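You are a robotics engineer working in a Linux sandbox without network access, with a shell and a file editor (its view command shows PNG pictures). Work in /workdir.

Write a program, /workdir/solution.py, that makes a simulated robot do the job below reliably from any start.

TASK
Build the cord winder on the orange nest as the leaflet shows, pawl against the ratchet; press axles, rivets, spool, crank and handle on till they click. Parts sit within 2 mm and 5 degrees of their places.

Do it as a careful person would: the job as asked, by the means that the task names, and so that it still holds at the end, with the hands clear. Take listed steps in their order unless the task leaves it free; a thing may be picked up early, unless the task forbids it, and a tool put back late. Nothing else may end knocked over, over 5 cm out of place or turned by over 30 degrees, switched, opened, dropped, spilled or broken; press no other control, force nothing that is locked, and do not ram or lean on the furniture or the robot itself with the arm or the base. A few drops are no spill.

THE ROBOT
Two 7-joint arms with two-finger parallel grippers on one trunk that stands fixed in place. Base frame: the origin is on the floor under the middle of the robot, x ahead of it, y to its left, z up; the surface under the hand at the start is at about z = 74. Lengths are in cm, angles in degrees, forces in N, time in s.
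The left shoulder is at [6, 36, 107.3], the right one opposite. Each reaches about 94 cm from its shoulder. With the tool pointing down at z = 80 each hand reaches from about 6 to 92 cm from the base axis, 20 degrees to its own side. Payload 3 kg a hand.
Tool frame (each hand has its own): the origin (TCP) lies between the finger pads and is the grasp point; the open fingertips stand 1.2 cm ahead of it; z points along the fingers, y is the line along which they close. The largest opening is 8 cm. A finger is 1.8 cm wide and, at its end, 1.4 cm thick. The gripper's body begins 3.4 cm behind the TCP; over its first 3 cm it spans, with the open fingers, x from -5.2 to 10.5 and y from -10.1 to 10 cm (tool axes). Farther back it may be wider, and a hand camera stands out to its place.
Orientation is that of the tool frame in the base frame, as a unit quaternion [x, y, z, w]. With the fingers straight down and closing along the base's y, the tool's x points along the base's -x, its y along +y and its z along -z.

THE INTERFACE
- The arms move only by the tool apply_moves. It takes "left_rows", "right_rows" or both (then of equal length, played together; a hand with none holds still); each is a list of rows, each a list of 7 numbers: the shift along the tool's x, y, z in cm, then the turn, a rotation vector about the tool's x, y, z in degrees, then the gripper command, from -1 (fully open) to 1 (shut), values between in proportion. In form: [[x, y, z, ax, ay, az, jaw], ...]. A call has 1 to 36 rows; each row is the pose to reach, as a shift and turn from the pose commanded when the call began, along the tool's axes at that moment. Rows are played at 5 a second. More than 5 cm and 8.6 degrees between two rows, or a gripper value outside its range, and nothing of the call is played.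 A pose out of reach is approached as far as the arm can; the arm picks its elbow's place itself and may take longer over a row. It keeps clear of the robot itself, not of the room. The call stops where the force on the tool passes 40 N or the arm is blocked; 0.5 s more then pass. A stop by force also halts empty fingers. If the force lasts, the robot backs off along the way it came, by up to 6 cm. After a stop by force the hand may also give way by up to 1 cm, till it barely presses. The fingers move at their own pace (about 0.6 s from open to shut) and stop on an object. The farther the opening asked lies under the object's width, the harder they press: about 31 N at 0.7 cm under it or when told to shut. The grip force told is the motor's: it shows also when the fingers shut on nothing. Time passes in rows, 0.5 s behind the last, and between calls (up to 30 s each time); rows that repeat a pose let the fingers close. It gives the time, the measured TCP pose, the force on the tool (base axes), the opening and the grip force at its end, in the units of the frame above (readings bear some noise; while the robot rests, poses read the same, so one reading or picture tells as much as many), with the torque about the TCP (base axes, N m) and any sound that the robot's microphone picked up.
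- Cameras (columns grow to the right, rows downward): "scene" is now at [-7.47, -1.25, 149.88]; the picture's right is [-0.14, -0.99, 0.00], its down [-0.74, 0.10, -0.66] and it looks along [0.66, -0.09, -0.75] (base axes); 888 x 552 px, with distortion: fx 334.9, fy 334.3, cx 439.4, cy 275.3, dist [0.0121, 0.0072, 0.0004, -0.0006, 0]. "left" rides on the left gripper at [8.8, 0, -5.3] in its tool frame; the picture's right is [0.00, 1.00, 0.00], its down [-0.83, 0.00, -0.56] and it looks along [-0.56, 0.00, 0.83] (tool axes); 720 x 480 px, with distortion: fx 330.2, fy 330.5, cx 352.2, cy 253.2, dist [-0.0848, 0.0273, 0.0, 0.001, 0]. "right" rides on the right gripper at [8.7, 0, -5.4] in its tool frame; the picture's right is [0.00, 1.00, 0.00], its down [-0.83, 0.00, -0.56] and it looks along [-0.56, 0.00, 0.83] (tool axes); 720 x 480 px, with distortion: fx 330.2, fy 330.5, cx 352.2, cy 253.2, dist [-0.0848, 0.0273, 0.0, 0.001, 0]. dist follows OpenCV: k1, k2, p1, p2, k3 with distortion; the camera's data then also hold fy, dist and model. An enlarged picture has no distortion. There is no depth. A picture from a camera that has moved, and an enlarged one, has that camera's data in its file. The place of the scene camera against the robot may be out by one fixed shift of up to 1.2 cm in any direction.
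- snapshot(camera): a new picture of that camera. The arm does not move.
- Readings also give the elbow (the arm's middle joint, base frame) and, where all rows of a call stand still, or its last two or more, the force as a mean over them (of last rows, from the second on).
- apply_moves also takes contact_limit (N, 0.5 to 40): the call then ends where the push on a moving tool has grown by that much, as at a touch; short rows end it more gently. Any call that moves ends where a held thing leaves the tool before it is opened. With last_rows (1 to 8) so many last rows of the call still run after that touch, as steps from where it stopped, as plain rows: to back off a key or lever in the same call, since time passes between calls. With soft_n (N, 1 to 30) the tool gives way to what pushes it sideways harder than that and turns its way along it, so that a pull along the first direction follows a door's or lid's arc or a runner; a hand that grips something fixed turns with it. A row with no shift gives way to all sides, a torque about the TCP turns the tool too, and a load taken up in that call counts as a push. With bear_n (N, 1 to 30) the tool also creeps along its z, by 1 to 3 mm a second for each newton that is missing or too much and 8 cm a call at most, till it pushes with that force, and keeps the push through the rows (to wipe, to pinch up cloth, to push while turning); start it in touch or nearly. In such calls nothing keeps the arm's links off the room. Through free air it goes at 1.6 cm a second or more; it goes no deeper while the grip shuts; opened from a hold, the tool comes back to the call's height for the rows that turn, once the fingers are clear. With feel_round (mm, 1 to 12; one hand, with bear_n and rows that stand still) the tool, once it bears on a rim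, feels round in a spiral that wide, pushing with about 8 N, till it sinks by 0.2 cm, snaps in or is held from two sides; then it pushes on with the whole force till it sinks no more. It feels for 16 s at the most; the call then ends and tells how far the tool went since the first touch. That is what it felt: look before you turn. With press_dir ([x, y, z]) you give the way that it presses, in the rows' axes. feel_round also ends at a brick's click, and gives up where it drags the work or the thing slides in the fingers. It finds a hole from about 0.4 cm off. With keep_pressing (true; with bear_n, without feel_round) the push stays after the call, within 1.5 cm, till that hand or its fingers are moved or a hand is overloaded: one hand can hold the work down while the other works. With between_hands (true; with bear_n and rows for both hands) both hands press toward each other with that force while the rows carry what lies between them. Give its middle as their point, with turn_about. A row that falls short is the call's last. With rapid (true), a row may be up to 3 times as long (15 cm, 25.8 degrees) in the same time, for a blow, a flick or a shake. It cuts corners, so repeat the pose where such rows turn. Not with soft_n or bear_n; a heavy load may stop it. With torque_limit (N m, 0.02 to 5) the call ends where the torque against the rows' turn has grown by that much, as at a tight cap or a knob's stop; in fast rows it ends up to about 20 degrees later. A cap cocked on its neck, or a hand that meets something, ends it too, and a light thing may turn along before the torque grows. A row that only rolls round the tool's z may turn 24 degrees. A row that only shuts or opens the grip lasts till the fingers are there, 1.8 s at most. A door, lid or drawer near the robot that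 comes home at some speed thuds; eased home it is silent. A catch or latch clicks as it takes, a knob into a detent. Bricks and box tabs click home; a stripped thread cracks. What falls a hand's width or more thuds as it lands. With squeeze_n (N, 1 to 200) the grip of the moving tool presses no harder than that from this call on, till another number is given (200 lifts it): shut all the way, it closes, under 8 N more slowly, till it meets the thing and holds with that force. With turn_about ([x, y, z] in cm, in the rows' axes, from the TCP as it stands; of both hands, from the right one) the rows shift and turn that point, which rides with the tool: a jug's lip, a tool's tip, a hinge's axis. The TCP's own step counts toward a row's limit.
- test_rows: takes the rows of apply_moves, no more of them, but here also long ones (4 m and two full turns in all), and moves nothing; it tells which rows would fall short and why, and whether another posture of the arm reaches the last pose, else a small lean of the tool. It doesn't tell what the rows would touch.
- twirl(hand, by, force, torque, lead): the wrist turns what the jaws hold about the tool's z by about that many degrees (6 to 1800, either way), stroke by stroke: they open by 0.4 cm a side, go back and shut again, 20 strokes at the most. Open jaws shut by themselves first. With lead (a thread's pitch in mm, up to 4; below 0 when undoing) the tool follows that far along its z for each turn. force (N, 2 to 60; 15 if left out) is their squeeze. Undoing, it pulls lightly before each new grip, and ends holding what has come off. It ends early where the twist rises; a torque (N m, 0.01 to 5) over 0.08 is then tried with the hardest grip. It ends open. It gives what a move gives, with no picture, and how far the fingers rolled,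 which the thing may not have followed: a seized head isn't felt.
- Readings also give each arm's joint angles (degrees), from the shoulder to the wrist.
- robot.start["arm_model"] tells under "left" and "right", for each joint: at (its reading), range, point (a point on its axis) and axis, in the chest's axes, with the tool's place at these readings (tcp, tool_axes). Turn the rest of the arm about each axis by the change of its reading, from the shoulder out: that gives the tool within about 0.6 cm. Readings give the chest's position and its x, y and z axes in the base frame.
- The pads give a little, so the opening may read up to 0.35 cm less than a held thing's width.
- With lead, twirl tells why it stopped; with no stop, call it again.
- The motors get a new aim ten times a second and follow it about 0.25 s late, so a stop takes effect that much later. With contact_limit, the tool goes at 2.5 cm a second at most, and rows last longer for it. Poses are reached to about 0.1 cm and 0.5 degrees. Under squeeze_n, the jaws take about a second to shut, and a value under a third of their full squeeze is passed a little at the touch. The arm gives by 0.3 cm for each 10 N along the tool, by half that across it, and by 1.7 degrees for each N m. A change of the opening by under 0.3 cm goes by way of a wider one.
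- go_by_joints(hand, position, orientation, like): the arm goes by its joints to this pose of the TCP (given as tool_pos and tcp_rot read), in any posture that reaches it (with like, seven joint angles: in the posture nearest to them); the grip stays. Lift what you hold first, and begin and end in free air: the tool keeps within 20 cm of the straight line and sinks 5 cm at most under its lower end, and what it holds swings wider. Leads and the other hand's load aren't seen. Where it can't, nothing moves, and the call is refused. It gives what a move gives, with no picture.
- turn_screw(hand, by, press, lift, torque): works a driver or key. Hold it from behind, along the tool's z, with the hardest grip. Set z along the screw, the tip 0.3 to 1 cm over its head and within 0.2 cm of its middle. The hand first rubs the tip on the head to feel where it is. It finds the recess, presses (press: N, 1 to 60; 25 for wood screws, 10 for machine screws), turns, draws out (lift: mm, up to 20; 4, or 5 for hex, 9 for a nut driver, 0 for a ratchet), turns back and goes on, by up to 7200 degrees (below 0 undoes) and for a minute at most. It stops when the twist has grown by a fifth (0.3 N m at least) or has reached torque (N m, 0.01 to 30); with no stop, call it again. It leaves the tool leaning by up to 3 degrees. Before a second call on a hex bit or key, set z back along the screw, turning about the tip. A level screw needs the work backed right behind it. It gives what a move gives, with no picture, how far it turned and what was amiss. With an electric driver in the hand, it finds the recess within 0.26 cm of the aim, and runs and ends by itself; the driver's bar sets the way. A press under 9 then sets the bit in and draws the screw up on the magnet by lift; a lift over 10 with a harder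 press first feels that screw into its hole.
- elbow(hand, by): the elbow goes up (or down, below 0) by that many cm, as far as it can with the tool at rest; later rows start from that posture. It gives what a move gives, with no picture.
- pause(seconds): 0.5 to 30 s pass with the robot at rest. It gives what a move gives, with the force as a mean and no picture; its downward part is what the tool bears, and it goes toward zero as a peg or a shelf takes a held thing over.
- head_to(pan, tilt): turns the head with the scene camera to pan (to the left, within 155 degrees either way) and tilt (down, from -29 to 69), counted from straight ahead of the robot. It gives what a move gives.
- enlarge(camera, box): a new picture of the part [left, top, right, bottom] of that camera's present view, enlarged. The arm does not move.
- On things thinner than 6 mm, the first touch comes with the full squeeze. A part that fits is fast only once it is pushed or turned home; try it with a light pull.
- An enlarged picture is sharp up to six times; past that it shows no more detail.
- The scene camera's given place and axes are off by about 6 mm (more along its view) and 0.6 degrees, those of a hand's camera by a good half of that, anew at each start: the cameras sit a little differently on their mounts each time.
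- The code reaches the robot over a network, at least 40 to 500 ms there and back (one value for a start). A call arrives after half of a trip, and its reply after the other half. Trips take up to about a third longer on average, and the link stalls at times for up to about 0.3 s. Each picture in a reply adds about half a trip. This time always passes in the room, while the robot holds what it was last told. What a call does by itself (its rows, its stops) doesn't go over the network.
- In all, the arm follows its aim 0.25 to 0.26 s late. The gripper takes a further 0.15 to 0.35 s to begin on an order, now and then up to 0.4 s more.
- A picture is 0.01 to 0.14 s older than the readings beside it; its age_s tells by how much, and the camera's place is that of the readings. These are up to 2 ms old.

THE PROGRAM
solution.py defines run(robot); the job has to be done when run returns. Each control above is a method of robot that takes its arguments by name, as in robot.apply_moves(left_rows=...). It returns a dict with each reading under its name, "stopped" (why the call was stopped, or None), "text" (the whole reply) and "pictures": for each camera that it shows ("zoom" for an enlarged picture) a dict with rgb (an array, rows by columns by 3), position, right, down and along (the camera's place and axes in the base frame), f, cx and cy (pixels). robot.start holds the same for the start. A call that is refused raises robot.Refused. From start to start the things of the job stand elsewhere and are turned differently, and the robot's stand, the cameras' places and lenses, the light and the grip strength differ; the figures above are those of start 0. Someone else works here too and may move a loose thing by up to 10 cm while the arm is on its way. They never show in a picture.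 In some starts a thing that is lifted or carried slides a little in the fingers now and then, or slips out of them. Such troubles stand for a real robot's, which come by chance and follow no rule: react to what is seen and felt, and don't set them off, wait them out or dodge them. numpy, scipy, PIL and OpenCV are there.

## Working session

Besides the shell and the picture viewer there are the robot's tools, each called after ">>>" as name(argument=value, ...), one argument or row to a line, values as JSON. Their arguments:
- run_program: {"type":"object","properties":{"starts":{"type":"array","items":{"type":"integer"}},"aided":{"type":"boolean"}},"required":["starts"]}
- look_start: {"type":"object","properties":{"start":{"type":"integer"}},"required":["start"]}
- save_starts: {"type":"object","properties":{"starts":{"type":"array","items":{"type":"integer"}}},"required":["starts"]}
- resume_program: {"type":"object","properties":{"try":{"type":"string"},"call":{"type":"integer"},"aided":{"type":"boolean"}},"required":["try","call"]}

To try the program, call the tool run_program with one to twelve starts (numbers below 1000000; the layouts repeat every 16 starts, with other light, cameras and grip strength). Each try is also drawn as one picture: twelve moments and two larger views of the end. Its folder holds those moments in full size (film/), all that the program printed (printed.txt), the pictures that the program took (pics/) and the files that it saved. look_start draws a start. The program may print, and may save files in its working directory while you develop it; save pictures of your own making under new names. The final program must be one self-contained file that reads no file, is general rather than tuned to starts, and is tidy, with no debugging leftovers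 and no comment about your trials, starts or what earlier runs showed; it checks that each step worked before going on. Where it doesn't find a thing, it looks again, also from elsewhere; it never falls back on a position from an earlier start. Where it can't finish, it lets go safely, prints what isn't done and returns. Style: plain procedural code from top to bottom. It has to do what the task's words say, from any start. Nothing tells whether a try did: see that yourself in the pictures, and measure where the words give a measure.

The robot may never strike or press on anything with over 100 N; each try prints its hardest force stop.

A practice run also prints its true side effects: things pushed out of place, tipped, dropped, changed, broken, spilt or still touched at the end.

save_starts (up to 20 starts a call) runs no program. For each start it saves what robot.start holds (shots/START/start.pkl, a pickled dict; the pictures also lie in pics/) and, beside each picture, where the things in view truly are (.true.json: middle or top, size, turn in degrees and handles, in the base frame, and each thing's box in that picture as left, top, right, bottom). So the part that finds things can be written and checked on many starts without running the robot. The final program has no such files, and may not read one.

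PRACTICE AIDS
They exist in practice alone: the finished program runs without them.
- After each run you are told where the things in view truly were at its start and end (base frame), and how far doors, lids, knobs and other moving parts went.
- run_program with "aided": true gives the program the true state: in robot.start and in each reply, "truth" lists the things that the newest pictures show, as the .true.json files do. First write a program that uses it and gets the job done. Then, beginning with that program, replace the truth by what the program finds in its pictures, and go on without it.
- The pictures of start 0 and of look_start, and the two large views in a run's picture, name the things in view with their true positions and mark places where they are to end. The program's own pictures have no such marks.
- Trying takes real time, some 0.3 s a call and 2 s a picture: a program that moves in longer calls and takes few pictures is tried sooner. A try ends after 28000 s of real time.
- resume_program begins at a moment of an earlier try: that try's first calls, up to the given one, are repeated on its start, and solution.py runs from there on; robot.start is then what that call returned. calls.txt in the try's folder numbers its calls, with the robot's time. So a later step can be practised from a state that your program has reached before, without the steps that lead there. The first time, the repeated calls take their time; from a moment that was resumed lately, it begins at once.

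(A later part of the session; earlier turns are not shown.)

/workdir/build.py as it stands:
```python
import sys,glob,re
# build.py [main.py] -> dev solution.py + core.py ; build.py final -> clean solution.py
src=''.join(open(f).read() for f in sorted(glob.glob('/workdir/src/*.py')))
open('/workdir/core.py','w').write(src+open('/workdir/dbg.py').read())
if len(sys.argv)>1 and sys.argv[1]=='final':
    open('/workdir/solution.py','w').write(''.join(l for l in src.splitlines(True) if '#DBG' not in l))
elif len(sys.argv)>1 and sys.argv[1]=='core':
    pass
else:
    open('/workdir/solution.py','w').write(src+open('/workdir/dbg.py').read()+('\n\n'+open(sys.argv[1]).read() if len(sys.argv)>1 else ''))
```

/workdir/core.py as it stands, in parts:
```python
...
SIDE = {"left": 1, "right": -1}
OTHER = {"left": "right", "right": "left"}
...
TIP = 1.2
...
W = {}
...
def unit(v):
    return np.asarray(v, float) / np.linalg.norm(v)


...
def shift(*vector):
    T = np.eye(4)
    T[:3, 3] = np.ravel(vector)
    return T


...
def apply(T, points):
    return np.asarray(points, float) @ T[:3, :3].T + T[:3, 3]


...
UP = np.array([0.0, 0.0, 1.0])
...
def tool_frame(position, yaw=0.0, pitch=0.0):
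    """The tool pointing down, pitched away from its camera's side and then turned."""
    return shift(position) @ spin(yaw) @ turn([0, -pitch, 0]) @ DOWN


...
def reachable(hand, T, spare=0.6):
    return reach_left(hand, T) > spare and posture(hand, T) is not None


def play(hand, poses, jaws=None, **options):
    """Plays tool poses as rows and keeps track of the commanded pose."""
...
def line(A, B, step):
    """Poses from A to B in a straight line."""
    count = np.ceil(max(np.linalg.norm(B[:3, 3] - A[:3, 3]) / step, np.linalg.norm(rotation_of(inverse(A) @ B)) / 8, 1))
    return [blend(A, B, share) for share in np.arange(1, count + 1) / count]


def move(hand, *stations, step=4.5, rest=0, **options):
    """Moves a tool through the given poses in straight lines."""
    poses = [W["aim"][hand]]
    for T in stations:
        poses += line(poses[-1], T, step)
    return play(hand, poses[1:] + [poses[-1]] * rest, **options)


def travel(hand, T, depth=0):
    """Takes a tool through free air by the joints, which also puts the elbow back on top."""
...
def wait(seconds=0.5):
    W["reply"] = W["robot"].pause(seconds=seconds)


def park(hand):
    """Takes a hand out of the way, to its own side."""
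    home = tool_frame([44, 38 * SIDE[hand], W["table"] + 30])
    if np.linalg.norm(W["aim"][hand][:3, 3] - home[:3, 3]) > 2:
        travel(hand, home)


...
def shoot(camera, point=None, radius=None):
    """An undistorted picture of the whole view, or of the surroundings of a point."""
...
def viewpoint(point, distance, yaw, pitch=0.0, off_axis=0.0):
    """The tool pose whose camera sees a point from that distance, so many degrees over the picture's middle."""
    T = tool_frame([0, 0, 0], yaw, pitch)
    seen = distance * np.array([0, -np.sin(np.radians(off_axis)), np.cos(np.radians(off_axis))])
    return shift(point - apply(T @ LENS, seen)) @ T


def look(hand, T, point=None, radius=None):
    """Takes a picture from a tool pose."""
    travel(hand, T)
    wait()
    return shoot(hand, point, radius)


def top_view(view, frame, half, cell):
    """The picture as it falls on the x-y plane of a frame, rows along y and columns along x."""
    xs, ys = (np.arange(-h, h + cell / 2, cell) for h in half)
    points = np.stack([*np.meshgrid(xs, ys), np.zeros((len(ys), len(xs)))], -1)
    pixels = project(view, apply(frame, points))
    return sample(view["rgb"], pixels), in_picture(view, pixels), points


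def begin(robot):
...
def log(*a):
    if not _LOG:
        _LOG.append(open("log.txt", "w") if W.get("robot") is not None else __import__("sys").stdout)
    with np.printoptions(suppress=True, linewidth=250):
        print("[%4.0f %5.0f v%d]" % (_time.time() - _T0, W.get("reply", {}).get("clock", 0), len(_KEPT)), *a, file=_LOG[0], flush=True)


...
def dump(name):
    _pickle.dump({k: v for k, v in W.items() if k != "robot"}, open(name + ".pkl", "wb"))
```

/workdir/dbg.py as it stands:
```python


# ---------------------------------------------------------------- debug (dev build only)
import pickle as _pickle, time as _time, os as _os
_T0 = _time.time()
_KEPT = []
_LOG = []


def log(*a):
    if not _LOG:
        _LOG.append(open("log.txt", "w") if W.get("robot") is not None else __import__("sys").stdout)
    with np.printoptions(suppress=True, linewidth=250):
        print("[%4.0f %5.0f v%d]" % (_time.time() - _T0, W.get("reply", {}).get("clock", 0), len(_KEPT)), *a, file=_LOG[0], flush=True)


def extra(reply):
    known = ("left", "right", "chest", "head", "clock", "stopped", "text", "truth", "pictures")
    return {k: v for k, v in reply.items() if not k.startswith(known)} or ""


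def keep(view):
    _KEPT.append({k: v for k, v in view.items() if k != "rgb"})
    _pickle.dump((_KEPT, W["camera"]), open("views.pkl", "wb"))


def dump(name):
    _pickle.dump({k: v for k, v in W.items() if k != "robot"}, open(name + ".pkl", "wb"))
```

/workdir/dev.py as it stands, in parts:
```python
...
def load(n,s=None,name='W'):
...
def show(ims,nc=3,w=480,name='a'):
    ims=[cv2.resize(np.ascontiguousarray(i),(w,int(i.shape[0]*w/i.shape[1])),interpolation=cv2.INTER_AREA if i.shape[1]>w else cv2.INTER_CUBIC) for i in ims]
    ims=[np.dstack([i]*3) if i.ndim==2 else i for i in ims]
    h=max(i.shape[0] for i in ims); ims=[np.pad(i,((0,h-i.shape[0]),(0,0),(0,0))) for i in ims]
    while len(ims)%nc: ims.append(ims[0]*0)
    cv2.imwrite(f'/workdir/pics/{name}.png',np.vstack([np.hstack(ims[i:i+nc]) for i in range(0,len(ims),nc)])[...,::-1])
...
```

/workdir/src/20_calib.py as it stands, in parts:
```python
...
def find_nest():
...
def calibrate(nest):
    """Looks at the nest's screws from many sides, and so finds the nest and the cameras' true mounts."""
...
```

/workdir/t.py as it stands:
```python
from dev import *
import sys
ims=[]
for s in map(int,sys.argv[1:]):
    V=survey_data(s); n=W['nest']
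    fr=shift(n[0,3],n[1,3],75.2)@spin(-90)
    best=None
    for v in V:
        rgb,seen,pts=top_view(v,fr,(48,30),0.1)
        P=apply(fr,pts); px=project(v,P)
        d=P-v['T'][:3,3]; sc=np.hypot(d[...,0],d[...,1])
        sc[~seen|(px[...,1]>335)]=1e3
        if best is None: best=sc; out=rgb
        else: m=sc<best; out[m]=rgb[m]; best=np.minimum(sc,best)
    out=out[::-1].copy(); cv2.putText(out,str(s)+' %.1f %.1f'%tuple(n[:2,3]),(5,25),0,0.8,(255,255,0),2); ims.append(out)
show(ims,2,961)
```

View /workdir/pics/a.png

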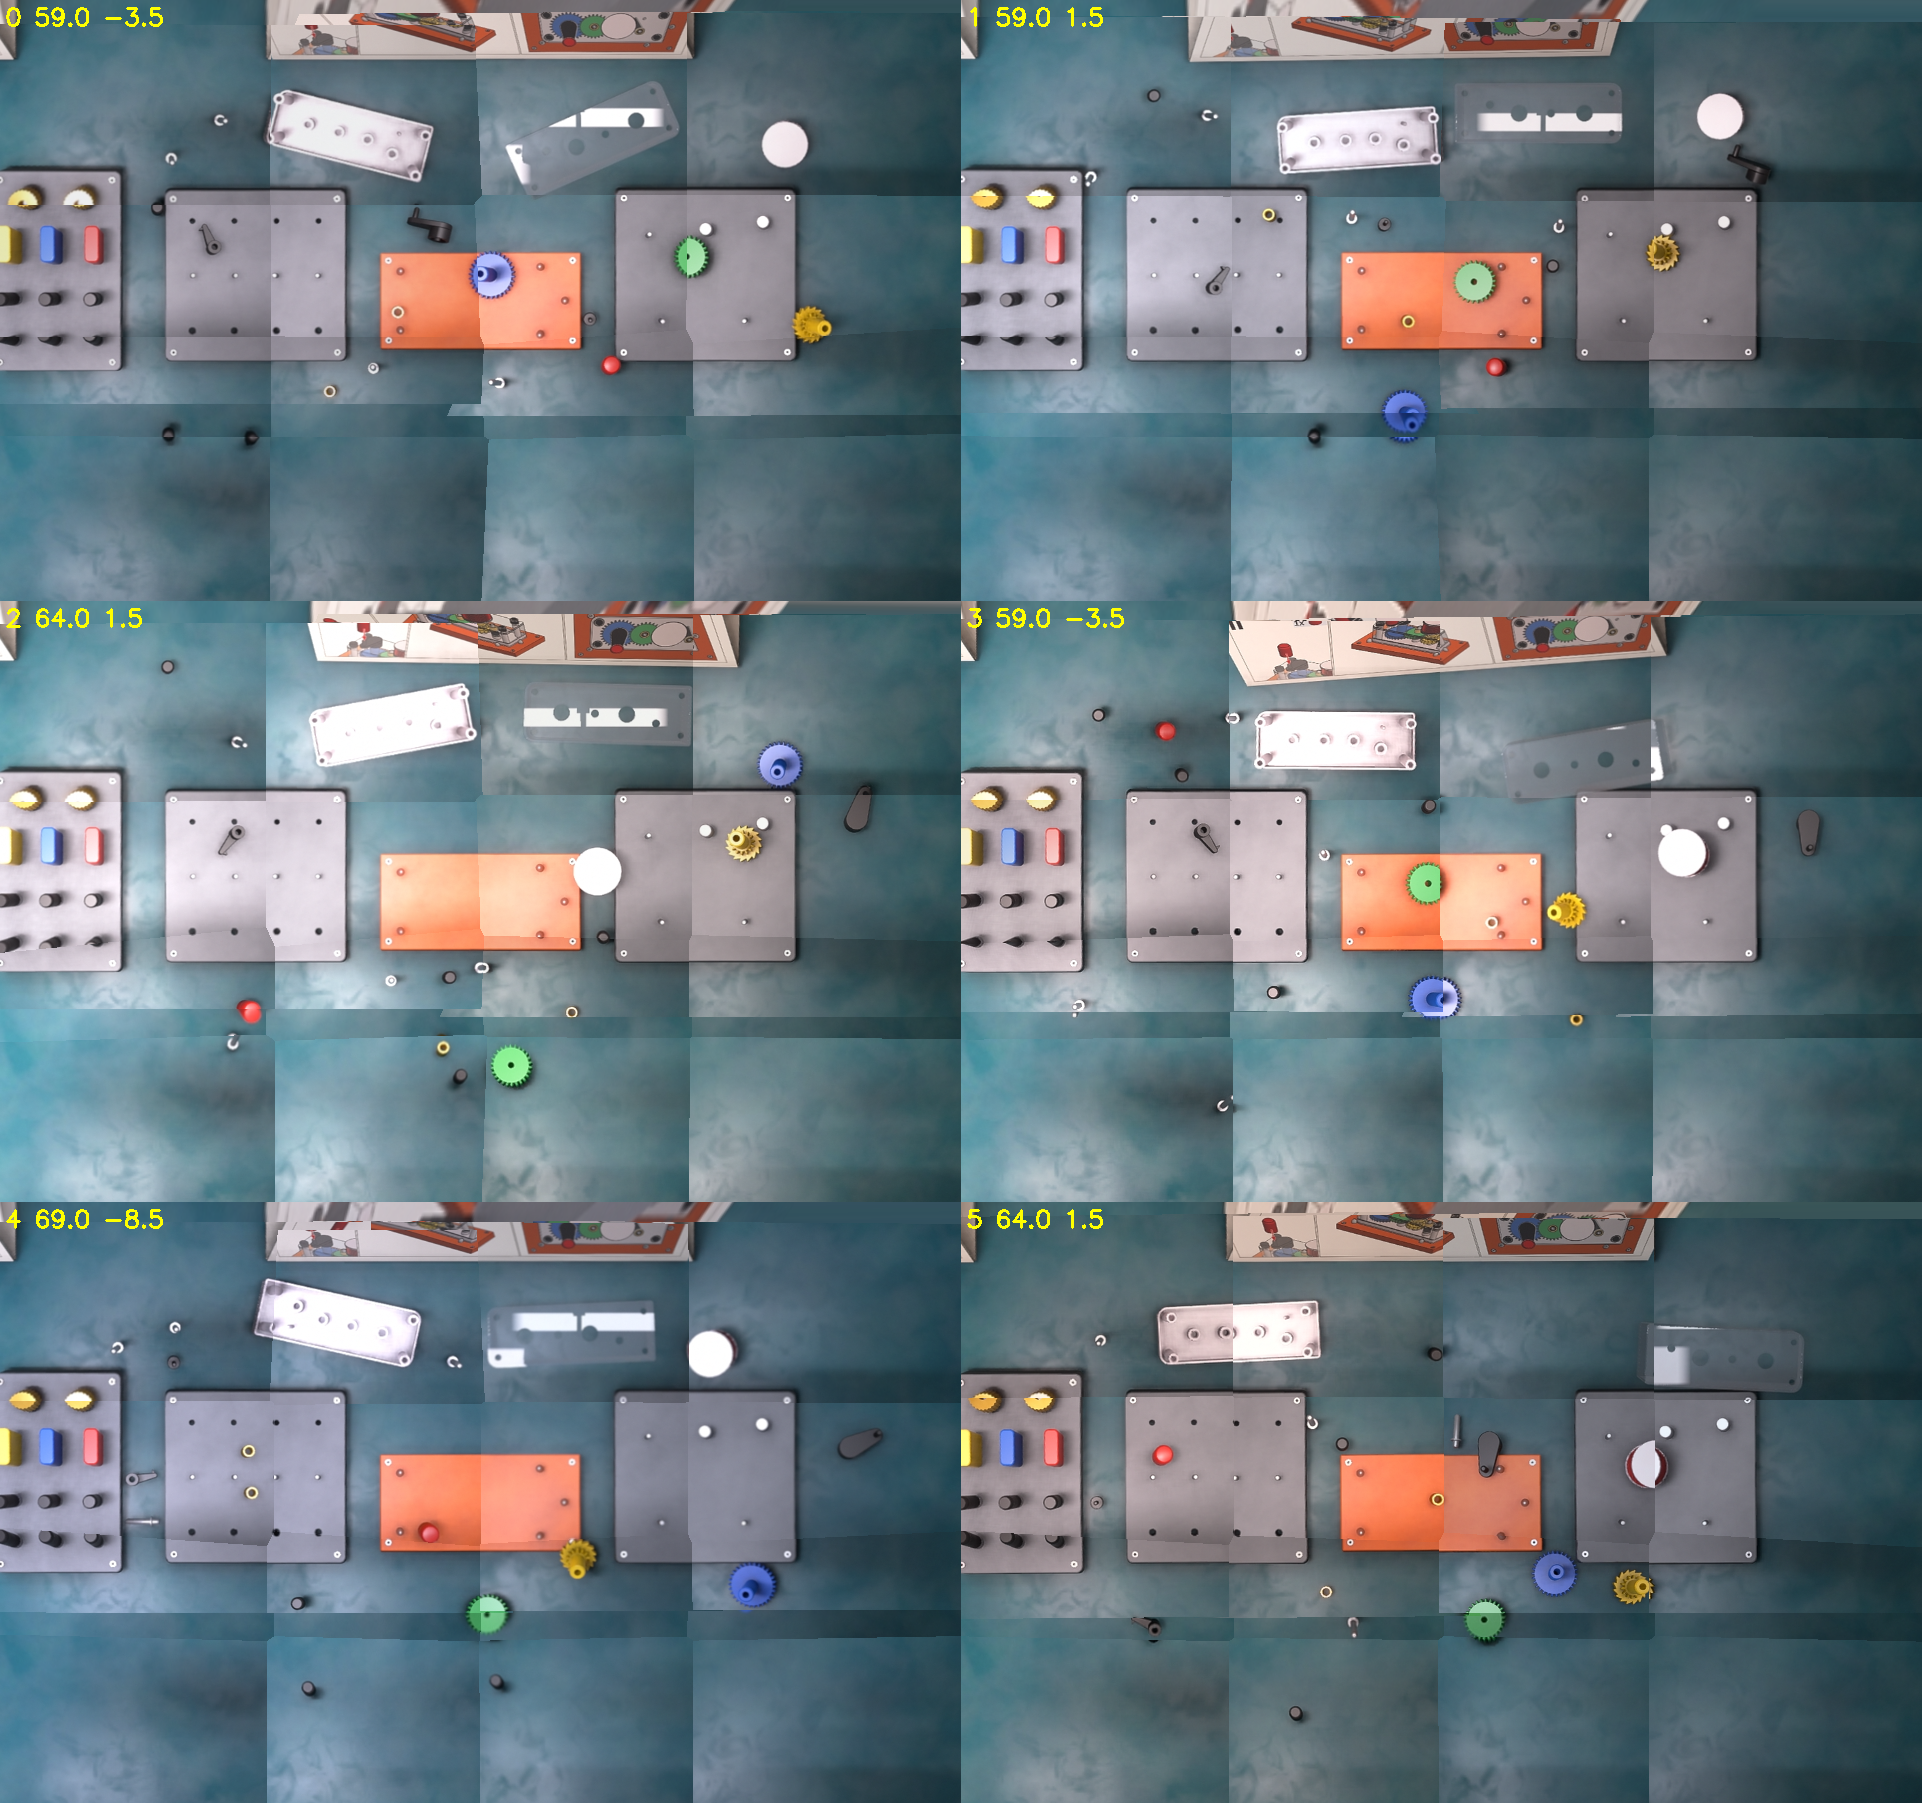

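```bash
cd /workdir; sed -i 's/out=out\[::-1\].copy()/out=out[::-1][30:500].copy()/; s/show(ims,2,961)/show(ims,2,900)/' t.py; python3 t.py 6 7 8 9 10 11 12 13 14 15
```

```text
(no output)
```

View /workdir/pics/a.png

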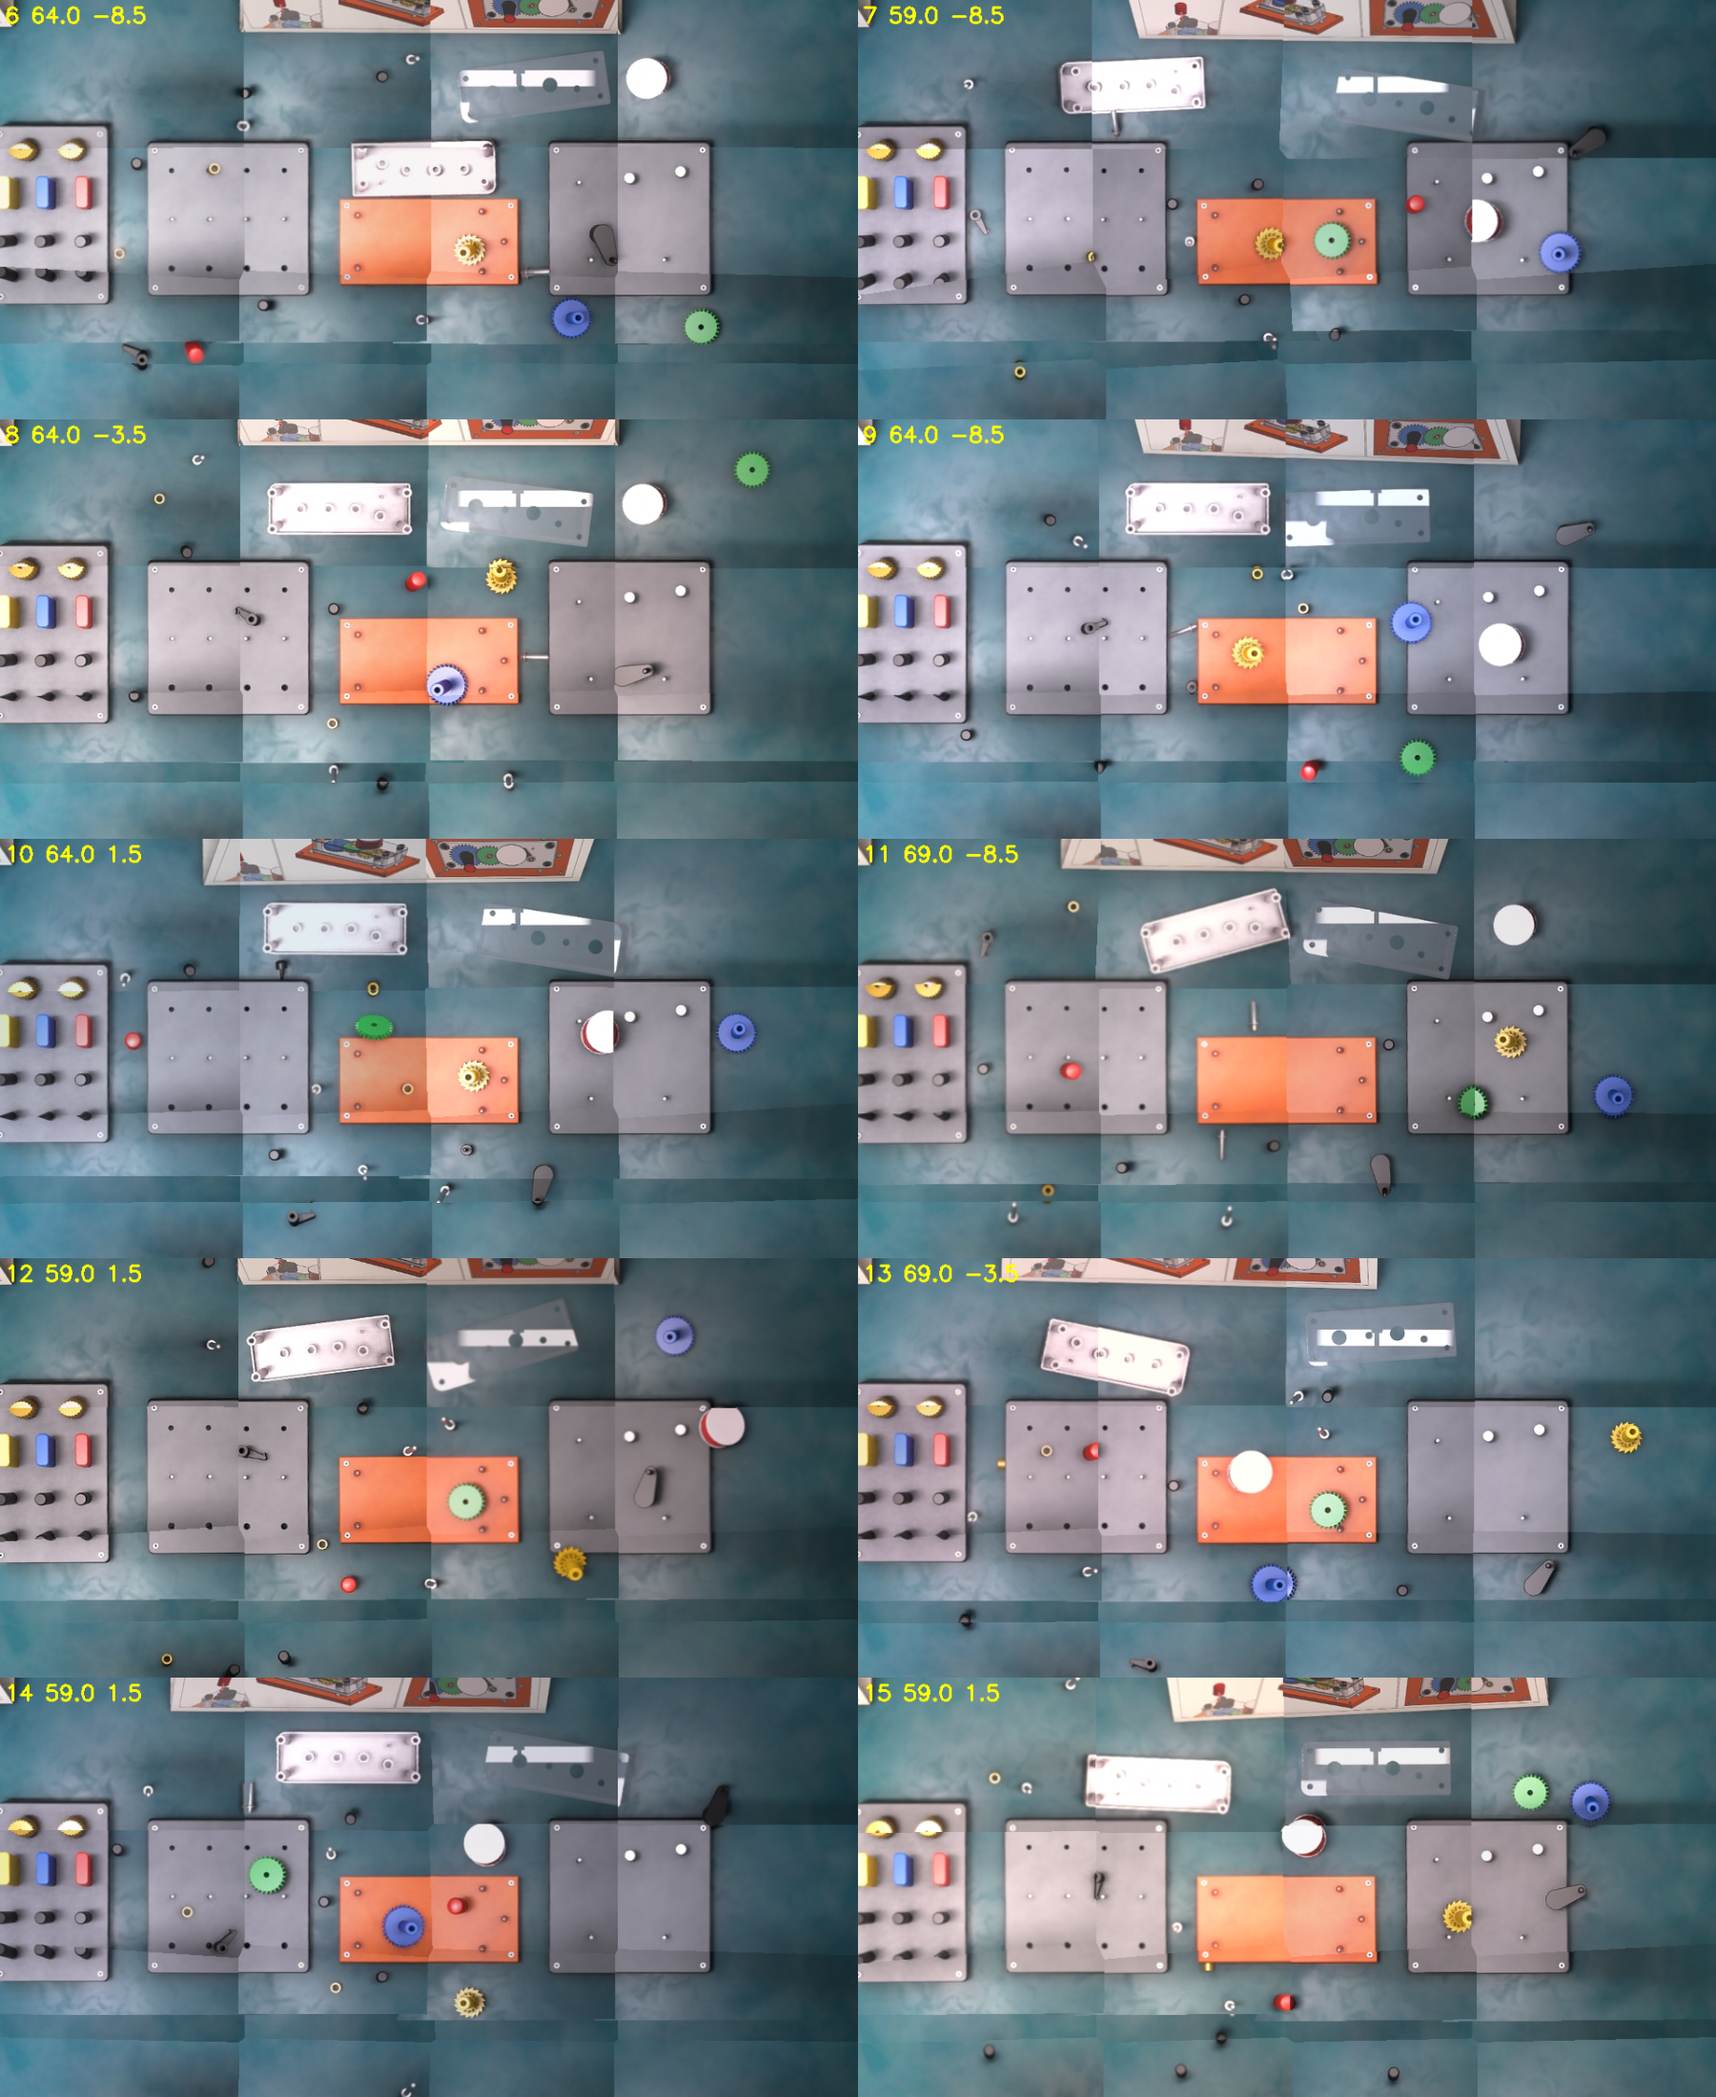

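```bash
cd /workdir; cat > m.py <<'EOF'
def run(robot):
    begin(robot)
    nest = find_nest()
    nest = W["nest"] = calibrate(nest)
    W["n0"] = len(_KEPT)
    things = [("axle",[43,6.7,75.7],"left",2.4,76.0,0),("rivet",[52.1,12.4,74.9],"left",1.5,75.2,0),("pawl",[67.9,13.1,75.9],"left",2.2,None,0),
      ("yellow",[64.9,-4,77],"left",2.8,77.7,0),("case",[81,1.5,75.7],"left",7,None,0),("cover",[80.2,-16.2,75.3],"right",7,None,0),
      ("spacer",[69.9,-10.2,74.4],"right",1.2,None,0),("handle",[52,-11,75.2],"right",2.2,75.5,0),("green",[53.1,-23.1,74.6],"right",2.6,74.5,0),
      ("blue",[68.3,-22.3,77],"right",3,77.7,0),("spool",[66,-32.5,76.4],"right",3,76.5,0),("crank",[78.5,-41,75],"right",3,None,0)]
    W["index"] = {}
    real = robot.enlarge
    last = []
    class R:
        start = robot.start; Refused = robot.Refused
        def __getattr__(s, k): return getattr(robot, k)
        def enlarge(s, **k):
            r = real(**k); last[:] = r.get("truth", []); return r
    W["robot"] = R()
    for name, p, hand, rad, tip, yaw0 in things:
        p = np.array(p, float)
        s = SIDE[hand]
        park(OTHER[hand])
        idx = W["index"][name] = []
        for yaw, pitch, dist, off in ((0,-12,18,21),(0,25,30,0),(-60*s,25,30,0),(60*s,25,30,0),(150*s,10,22,0),(-150*s,10,22,0)):
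            T = viewpoint(p, dist, yaw, pitch, off)
            if not reachable(hand, T, 1) or T[0,3] > 81: continue
            idx.append(len(_KEPT))
            look(hand, T, p, rad)
            near = min(last, key=lambda t: np.linalg.norm(np.array(t.get("centre",[0,0,0]))-p))
            if len(idx) == 1:
                log(name, near); p = np.array(near["centre"])
        if tip is None: continue
        G = tool_frame([p[0], p[1], tip+TIP], 90*s if name in () else 0)
        travel(hand, shift(0,0,8) @ G)
        width = {"axle":3,"rivet":3,"yellow":3.5,"handle":3.5,"green":6.5,"blue":3.5,"spool":6.5}[name]
        play(hand, [W["aim"][hand]]*3, [width]*3)
        move(hand, G, step=1.5, rest=2)
        r = play(hand, [G]*8, [0]*8)
        log("GRIP", name, r[hand+"_grip_width"], r[hand+"_finger_force"])
        move(hand, shift(0,0,8) @ G, step=2)
        S = np.array([52, 0, 100.])
        o = OTHER[hand]
        travel(hand, tool_frame(S, 0))
        idx.append(len(_KEPT)); shoot(hand, S-[0,0,1.8], 3.2)
        travel(o, viewpoint(S-[0,0,1.8], 24, 90*s, 55.8, 0))
        for yaw, pitch in ((0,0),(60*s,0),(-90*s,45)):
            H = tool_frame(S, yaw, pitch)
            if not reachable(hand, H): log("unreach", yaw, pitch); continue
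            travel(hand, H); wait()
            idx.append(len(_KEPT)); shoot(o, apply(H,[0,0,1.8]), 3.2)
            if name == "axle": idx.append(len(_KEPT)); shoot(o)
        park(o)
        travel(hand, shift(0,0,8) @ G)
        move(hand, G, step=1, rest=2)
        play(hand, [G]*4, [width]*4)
        move(hand, shift(0,0,8) @ G, step=2)
        play(hand, [W["aim"][hand]]*3, [8]*3)
    dump("W")
EOF
python3 build.py m.py
```

```text
(no output)
```

>>> run_program(
  starts=[9],
  aided=true,
)

```text
start 9: the program ran to its end; ended at 617 s after 358 calls; force stops 0; side effects: none; picture: runs/013_start9/film.png
truly, at the start (base frame, cm): white gear case middle [81.0, 1.5, 75.7], turned -90.0 degrees; clear gear cover middle [80.2, -16.2, 75.3], turned -88.0 degrees; blue drive gear middle [68.3, -22.3, 77.0], turned -88.0 degrees; green idler gear middle [53.1, -23.1, 74.6], turned -80.0 degrees; yellow ratchet gear middle [64.9, -4.0, 77.0], turned 78.0 degrees; long black pawl middle [67.9, 13.1, 75.9], turned 170.0 degrees; brass spacer middle [69.9, -10.2, 74.4], turned -130.0 degrees; brass spacer middle [73.9, -5.2, 74.4], turned -148.0 degrees; steel axle middle [77.3, 14.8, 75.7], turned 91.0 degrees; steel axle middle [43.0, 6.7, 75.7], turned 41.0 degrees; steel axle middle [67.4, 3.2, 74.4], turned 0.0 degrees; steel axle middle [73.8, -8.4, 75.7], turned 128.0 degrees; black push rivet middle [55.6, 27.4, 74.9], turned 152.0 degrees; black push rivet middle [52.1, 12.4, 74.9], turned 114.0 degrees; black push rivet middle [61.0, 2.2, 74.9], turned -166.0 degrees; black push rivet middle [79.8, 18.1, 74.9], turned -100.0 degrees
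truly, at the end (base frame, cm): white gear case middle [81.0, 1.5, 75.7], turned -90.0 degrees; clear gear cover middle [80.2, -16.2, 75.3], turned -88.0 degrees; blue drive gear middle [67.4, -25.4, 77.0], turned -84.0 degrees; green idler gear middle [53.3, -23.0, 74.6], turned -80.0 degrees; yellow ratchet gear middle [64.9, -4.0, 77.0], turned 78.0 degrees; long black pawl middle [67.9, 13.1, 75.9], turned 170.0 degrees; brass spacer middle [69.9, -10.2, 74.4], turned -130.0 degrees; brass spacer middle [73.9, -5.2, 74.4], turned -148.0 degrees; steel axle middle [77.3, 14.8, 75.7], turned 91.0 degrees; steel axle middle [43.0, 6.8, 75.7], turned 42.0 degrees; steel axle middle [67.4, 3.2, 74.4], turned 0.0 degrees; steel axle middle [73.8, -8.4, 75.7], turned 128.0 degrees; black push rivet middle [55.6, 27.4, 74.9], turned 152.0 degrees; black push rivet middle [52.1, 12.4, 74.9], turned 110.0 degrees; black push rivet middle [61.0, 2.2, 74.9], turned -166.0 degrees; black push rivet middle [79.8, 18.1, 74.9], turned -100.0 degrees
```

```bash
cd /workdir; grep -E "GRIP|name|unreach" runs/013_start9/log.txt | cut -c1-260; grep -A1 -B4 GRIP runs/013_start9/log.txt | cut -c1-170 | sed -n 1,14p; cat > t.py <<'EOF'
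from dev import *
import sys
V=load(13); print(W['index'])
ims=[]
for n in sys.argv[1:]:
    for i in W['index'][n]:
        im=V[i]['rgb'].copy(); cv2.putText(im,str(i),(5,40),0,1.4,(255,255,0),3); ims.append(im)
show(ims,5,380)
EOF
python3 t.py axle rivet
```

```text
[  36    59 v13] axle {'name': 'steel axle', 'centre': [43.0, 6.7, 75.7], 'size': [1.1, 1.1, 3.4], 'yaw': 41.0, 'tilt': 0, 'foot_top_z': [74.0, 77.4]}
[  50    87 v16] GRIP axle 0.47 40.3
[  84   126 v24] rivet {'name': 'black push rivet', 'centre': [52.1, 12.4, 74.9], 'size': [1.3, 1.3, 1.9], 'yaw': 114.0, 'tilt': 0, 'foot_top_z': [74.0, 75.9]}
[ 100   156 v28] GRIP rivet 1.08 40.2
[ 125   196 v33] pawl {'name': 'long black pawl', 'centre': [67.9, 13.1, 75.9], 'size': [2.1, 3.0, 1.3], 'yaw': 170.0, 'tilt': 0, 'foot_top_z': [75.2, 76.5]}
[ 140   223 v38] yellow {'name': 'yellow ratchet gear', 'centre': [64.9, -4.0, 77.0], 'size': [3.6, 3.6, 3.7], 'yaw': 78.0, 'tilt': 0, 'foot_top_z': [75.2, 78.9]}
[ 150   244 v40] GRIP yellow 1.33 39.9
[ 183   283 v45] case {'name': 'white gear case', 'centre': [81.0, 1.5, 75.7], 'size': [16.0, 5.8, 3.4], 'yaw': -90.0, 'tilt': 0, 'foot_top_z': [74.0, 77.4]}
[ 189   295 v47] cover {'name': 'clear gear cover', 'centre': [80.2, -16.2, 75.3], 'size': [16.0, 5.8, 2.7], 'yaw': -88.0, 'tilt': 0, 'foot_top_z': [74.0, 76.7]}
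[ 198   312 v50] spacer {'name': 'brass spacer', 'centre': [69.9, -10.2, 74.4], 'size': [1.2, 1.2, 0.8], 'yaw': -130.0, 'tilt': 0, 'foot_top_z': [74.0, 74.8]}
[ 213   337 v55] handle {'name': 'green idler gear', 'centre': [53.1, -23.1, 74.6], 'size': [4.2, 4.2, 1.3], 'yaw': -80.0, 'tilt': 0, 'foot_top_z': [74.0, 75.3]}
[ 224   361 v58] GRIP handle 0.0 29.1
[ 244   399 v63] green {'name': 'green idler gear', 'centre': [53.1, -23.1, 74.6], 'size': [4.2, 4.2, 1.3], 'yaw': -80.0, 'tilt': 0, 'foot_top_z': [74.0, 75.3]}
[ 257   423 v66] GRIP green 4.07 39.3
[ 285   464 v71] blue {'name': 'blue drive gear', 'centre': [67.6, -25.3, 77.0], 'size': [4.8, 4.8, 3.7], 'yaw': -84.0, 'tilt': 0, 'foot_top_z': [75.2, 78.9]}
[ 304   495 v75] GRIP blue 1.3 39.9
[ 345   534 v80] spool {'name': 'blue drive gear', 'centre': [67.5, -25.3, 77.0], 'size': [4.8, 4.8, 3.7], 'yaw': -84.0, 'tilt': 0, 'foot_top_z': [75.2, 78.9]}
[ 367   565 v84] GRIP spool 1.3 40.1
[ 402   605 v89] crank {'name': 'blue drive gear', 'centre': [67.4, -25.4, 77.0], 'size': [4.8, 4.8, 3.7], 'yaw': -84.0, 'tilt': 0, 'foot_top_z': [75.2, 78.9]}
[  46    80 v16] travel left [42.99  6.65 85.17] miss [-0.01 -0.05 -0.03] like [ 38.  11.  -0. 143.   0.  26.  38.] [39.9, 11.0, -1.4, 143.1, 0.7, 25.7, 38.0]  
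[  47    82 v16] play left 3 {} [43.    6.65 85.18] miss [ 0.   -0.05 -0.02] F [0.2, -1.0, 0.4] w 3.0  
[  48    84 v16] play left 8 {} [42.96  6.71 77.16] miss [-0.04  0.01 -0.04] F [-0.6, 0.7, -0.3] w 3.0  
[  50    87 v16] play left 8 {} [42.96  6.72 77.17] miss [-0.04  0.02 -0.03] F [-0.2, 0.3, 0.1] w 0.47  
[  50    87 v16] GRIP axle 0.47 40.3
[  51    88 v16] play left 4 {} [43.06  6.69 85.1 ] miss [ 0.06 -0.01 -0.1 ] F [0.3, 0.7, -0.3] w 0.47  
--
[  97   150 v28] travel left [52.13 12.38 84.43] miss [ 0.03 -0.02  0.03] like [ 27.  18.  -0. 134.   0.  28.  27.] [27.4, 17.7, -0.3, 133.7, 0.1, 28.8, 26.9]  
[  97   152 v28] play left 3 {} [52.13 12.38 84.44] miss [ 0.03 -0.02  0.04] F [0.3, 0.1, 0.0] w 3.02  
[  98   154 v28] play left 8 {} [52.12 12.52 76.4 ] miss [0.02 0.12 0.  ] F [0.6, -0.7, 0.2] w 3.02  
[ 100   156 v28] play left 8 {} [52.15 12.52 76.47] miss [0.05 0.12 0.07] F [0.7, -1.1, 2.7] w 1.08  
[ 100   156 v28] GRIP rivet 1.08 40.2
[ 101   158 v28] play left 4 {} [52.09 12.51 84.4 ] miss [-0.01  0.11  0.  ] F [0.4, -0.9, -0.3] w 1.08  
--
{'axle': [12, 13, 14, 15, 16, 17, 18, 19, 20, 21, 22], 'rivet': [23, 24, 25, 26, 27, 28, 29, 30, 31], 'pawl': [32, 33, 34, 35, 36], 'yellow': [37, 38, 39, 40, 41, 42, 43], 'case': [44, 45], 'cover': [46, 47, 48], 'spacer': [49, 50, 51, 52, 53], 'handle': [54, 55, 56, 57, 58, 59, 60, 61], 'green': [62, 63, 64, 65, 66, 67, 68, 69], 'blue': [70, 71, 72, 73, 74, 75, 76, 77, 78], 'spool': [79, 80, 81, 82, 83, 84, 85, 86, 87], 'crank': [88, 89, 90, 91]}
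```

View /workdir/pics/a.png

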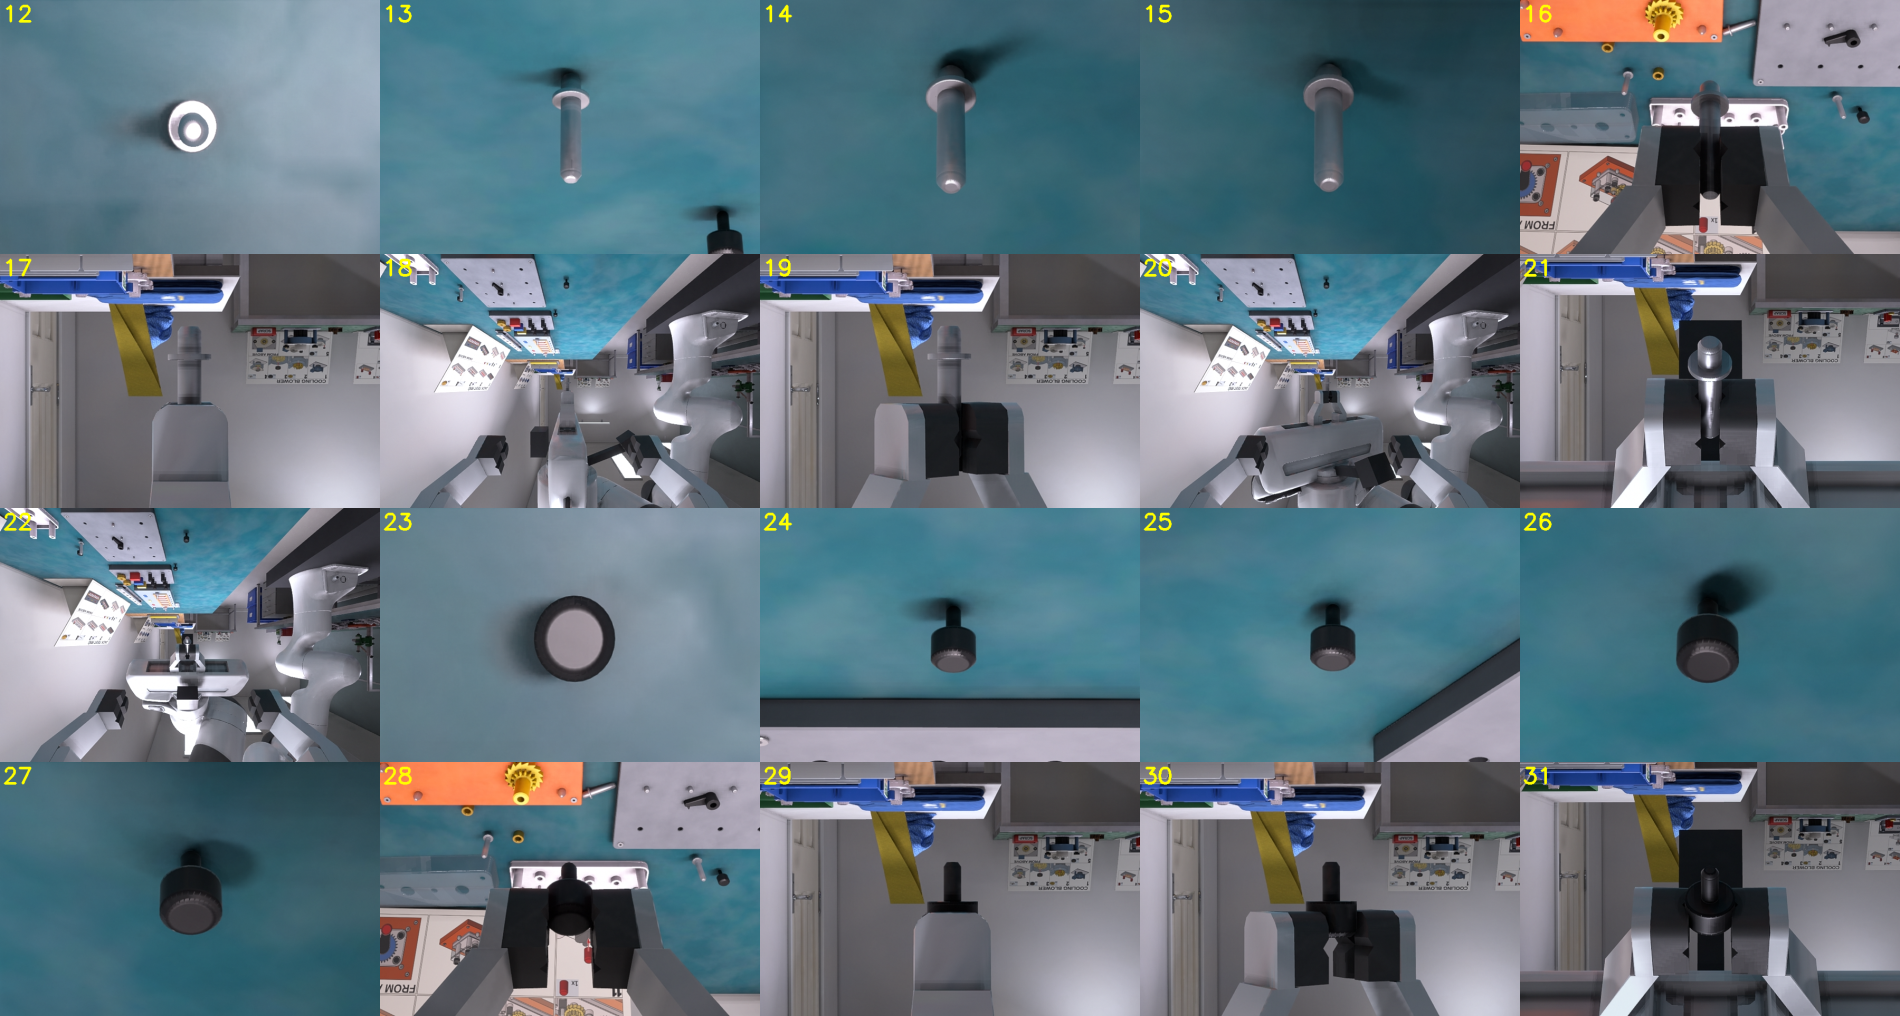

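```bash
cd /workdir; cat >> dev.py <<'EOF'
def gridview(v,fr,half,cell=0.008,gain=1.0,gamma=0.7,step=0.5):
    rgb,seen,pts=top_view(v,fr,half,cell)
    im=(255*np.clip(rgb/255.*gain,0,1)**gamma).astype(np.uint8)[::-1].copy()
    H,Wd=im.shape[:2]; ov=im.copy()
    for x in np.arange(-20,20,step):
        c=int(round((x+half[0])/cell)); r=H-1-int(round((x+half[1])/cell))
        cv2.line(ov,(c,0),(c,H),(0,255,255),1); cv2.line(ov,(0,r),(Wd,r),(0,255,255),1)
    im=cv2.addWeighted(im,0.65,ov,0.35,0)
    for x in np.arange(-20,20,step):
        c=int(round((x+half[0])/cell)); r=H-1-int(round((x+half[1])/cell))
        if abs(x/step/2-round(x/step/2))<0.01:
            cv2.putText(im,'%g'%x,(c+2,H-5),0,0.5,(255,255,0),1); cv2.putText(im,'%g'%x,(2,r-2),0,0.5,(255,255,0),1)
    return im
def facing(v,p):
    d=unit(np.r_[(p-v['T'][:3,3])[:2],0]); fr=shift(p); fr[:3,:3]=np.c_[np.cross(d,UP),UP,-d]; return fr
EOF
cat > t.py <<'EOF'
from dev import *
V=load(13)
ims=[]
for i,h in ((17,2.),(29,2.),(41,2.4),(42,2.4),(67,2.4),(76,2.6)):
    v=V[i]; ims.append(gridview(v,facing(v,np.array([52,0,97.8])),(h,h),2*h/620,1.5))
show(ims,3,621)
EOF
python3 t.py
```

```text
(no output)
```

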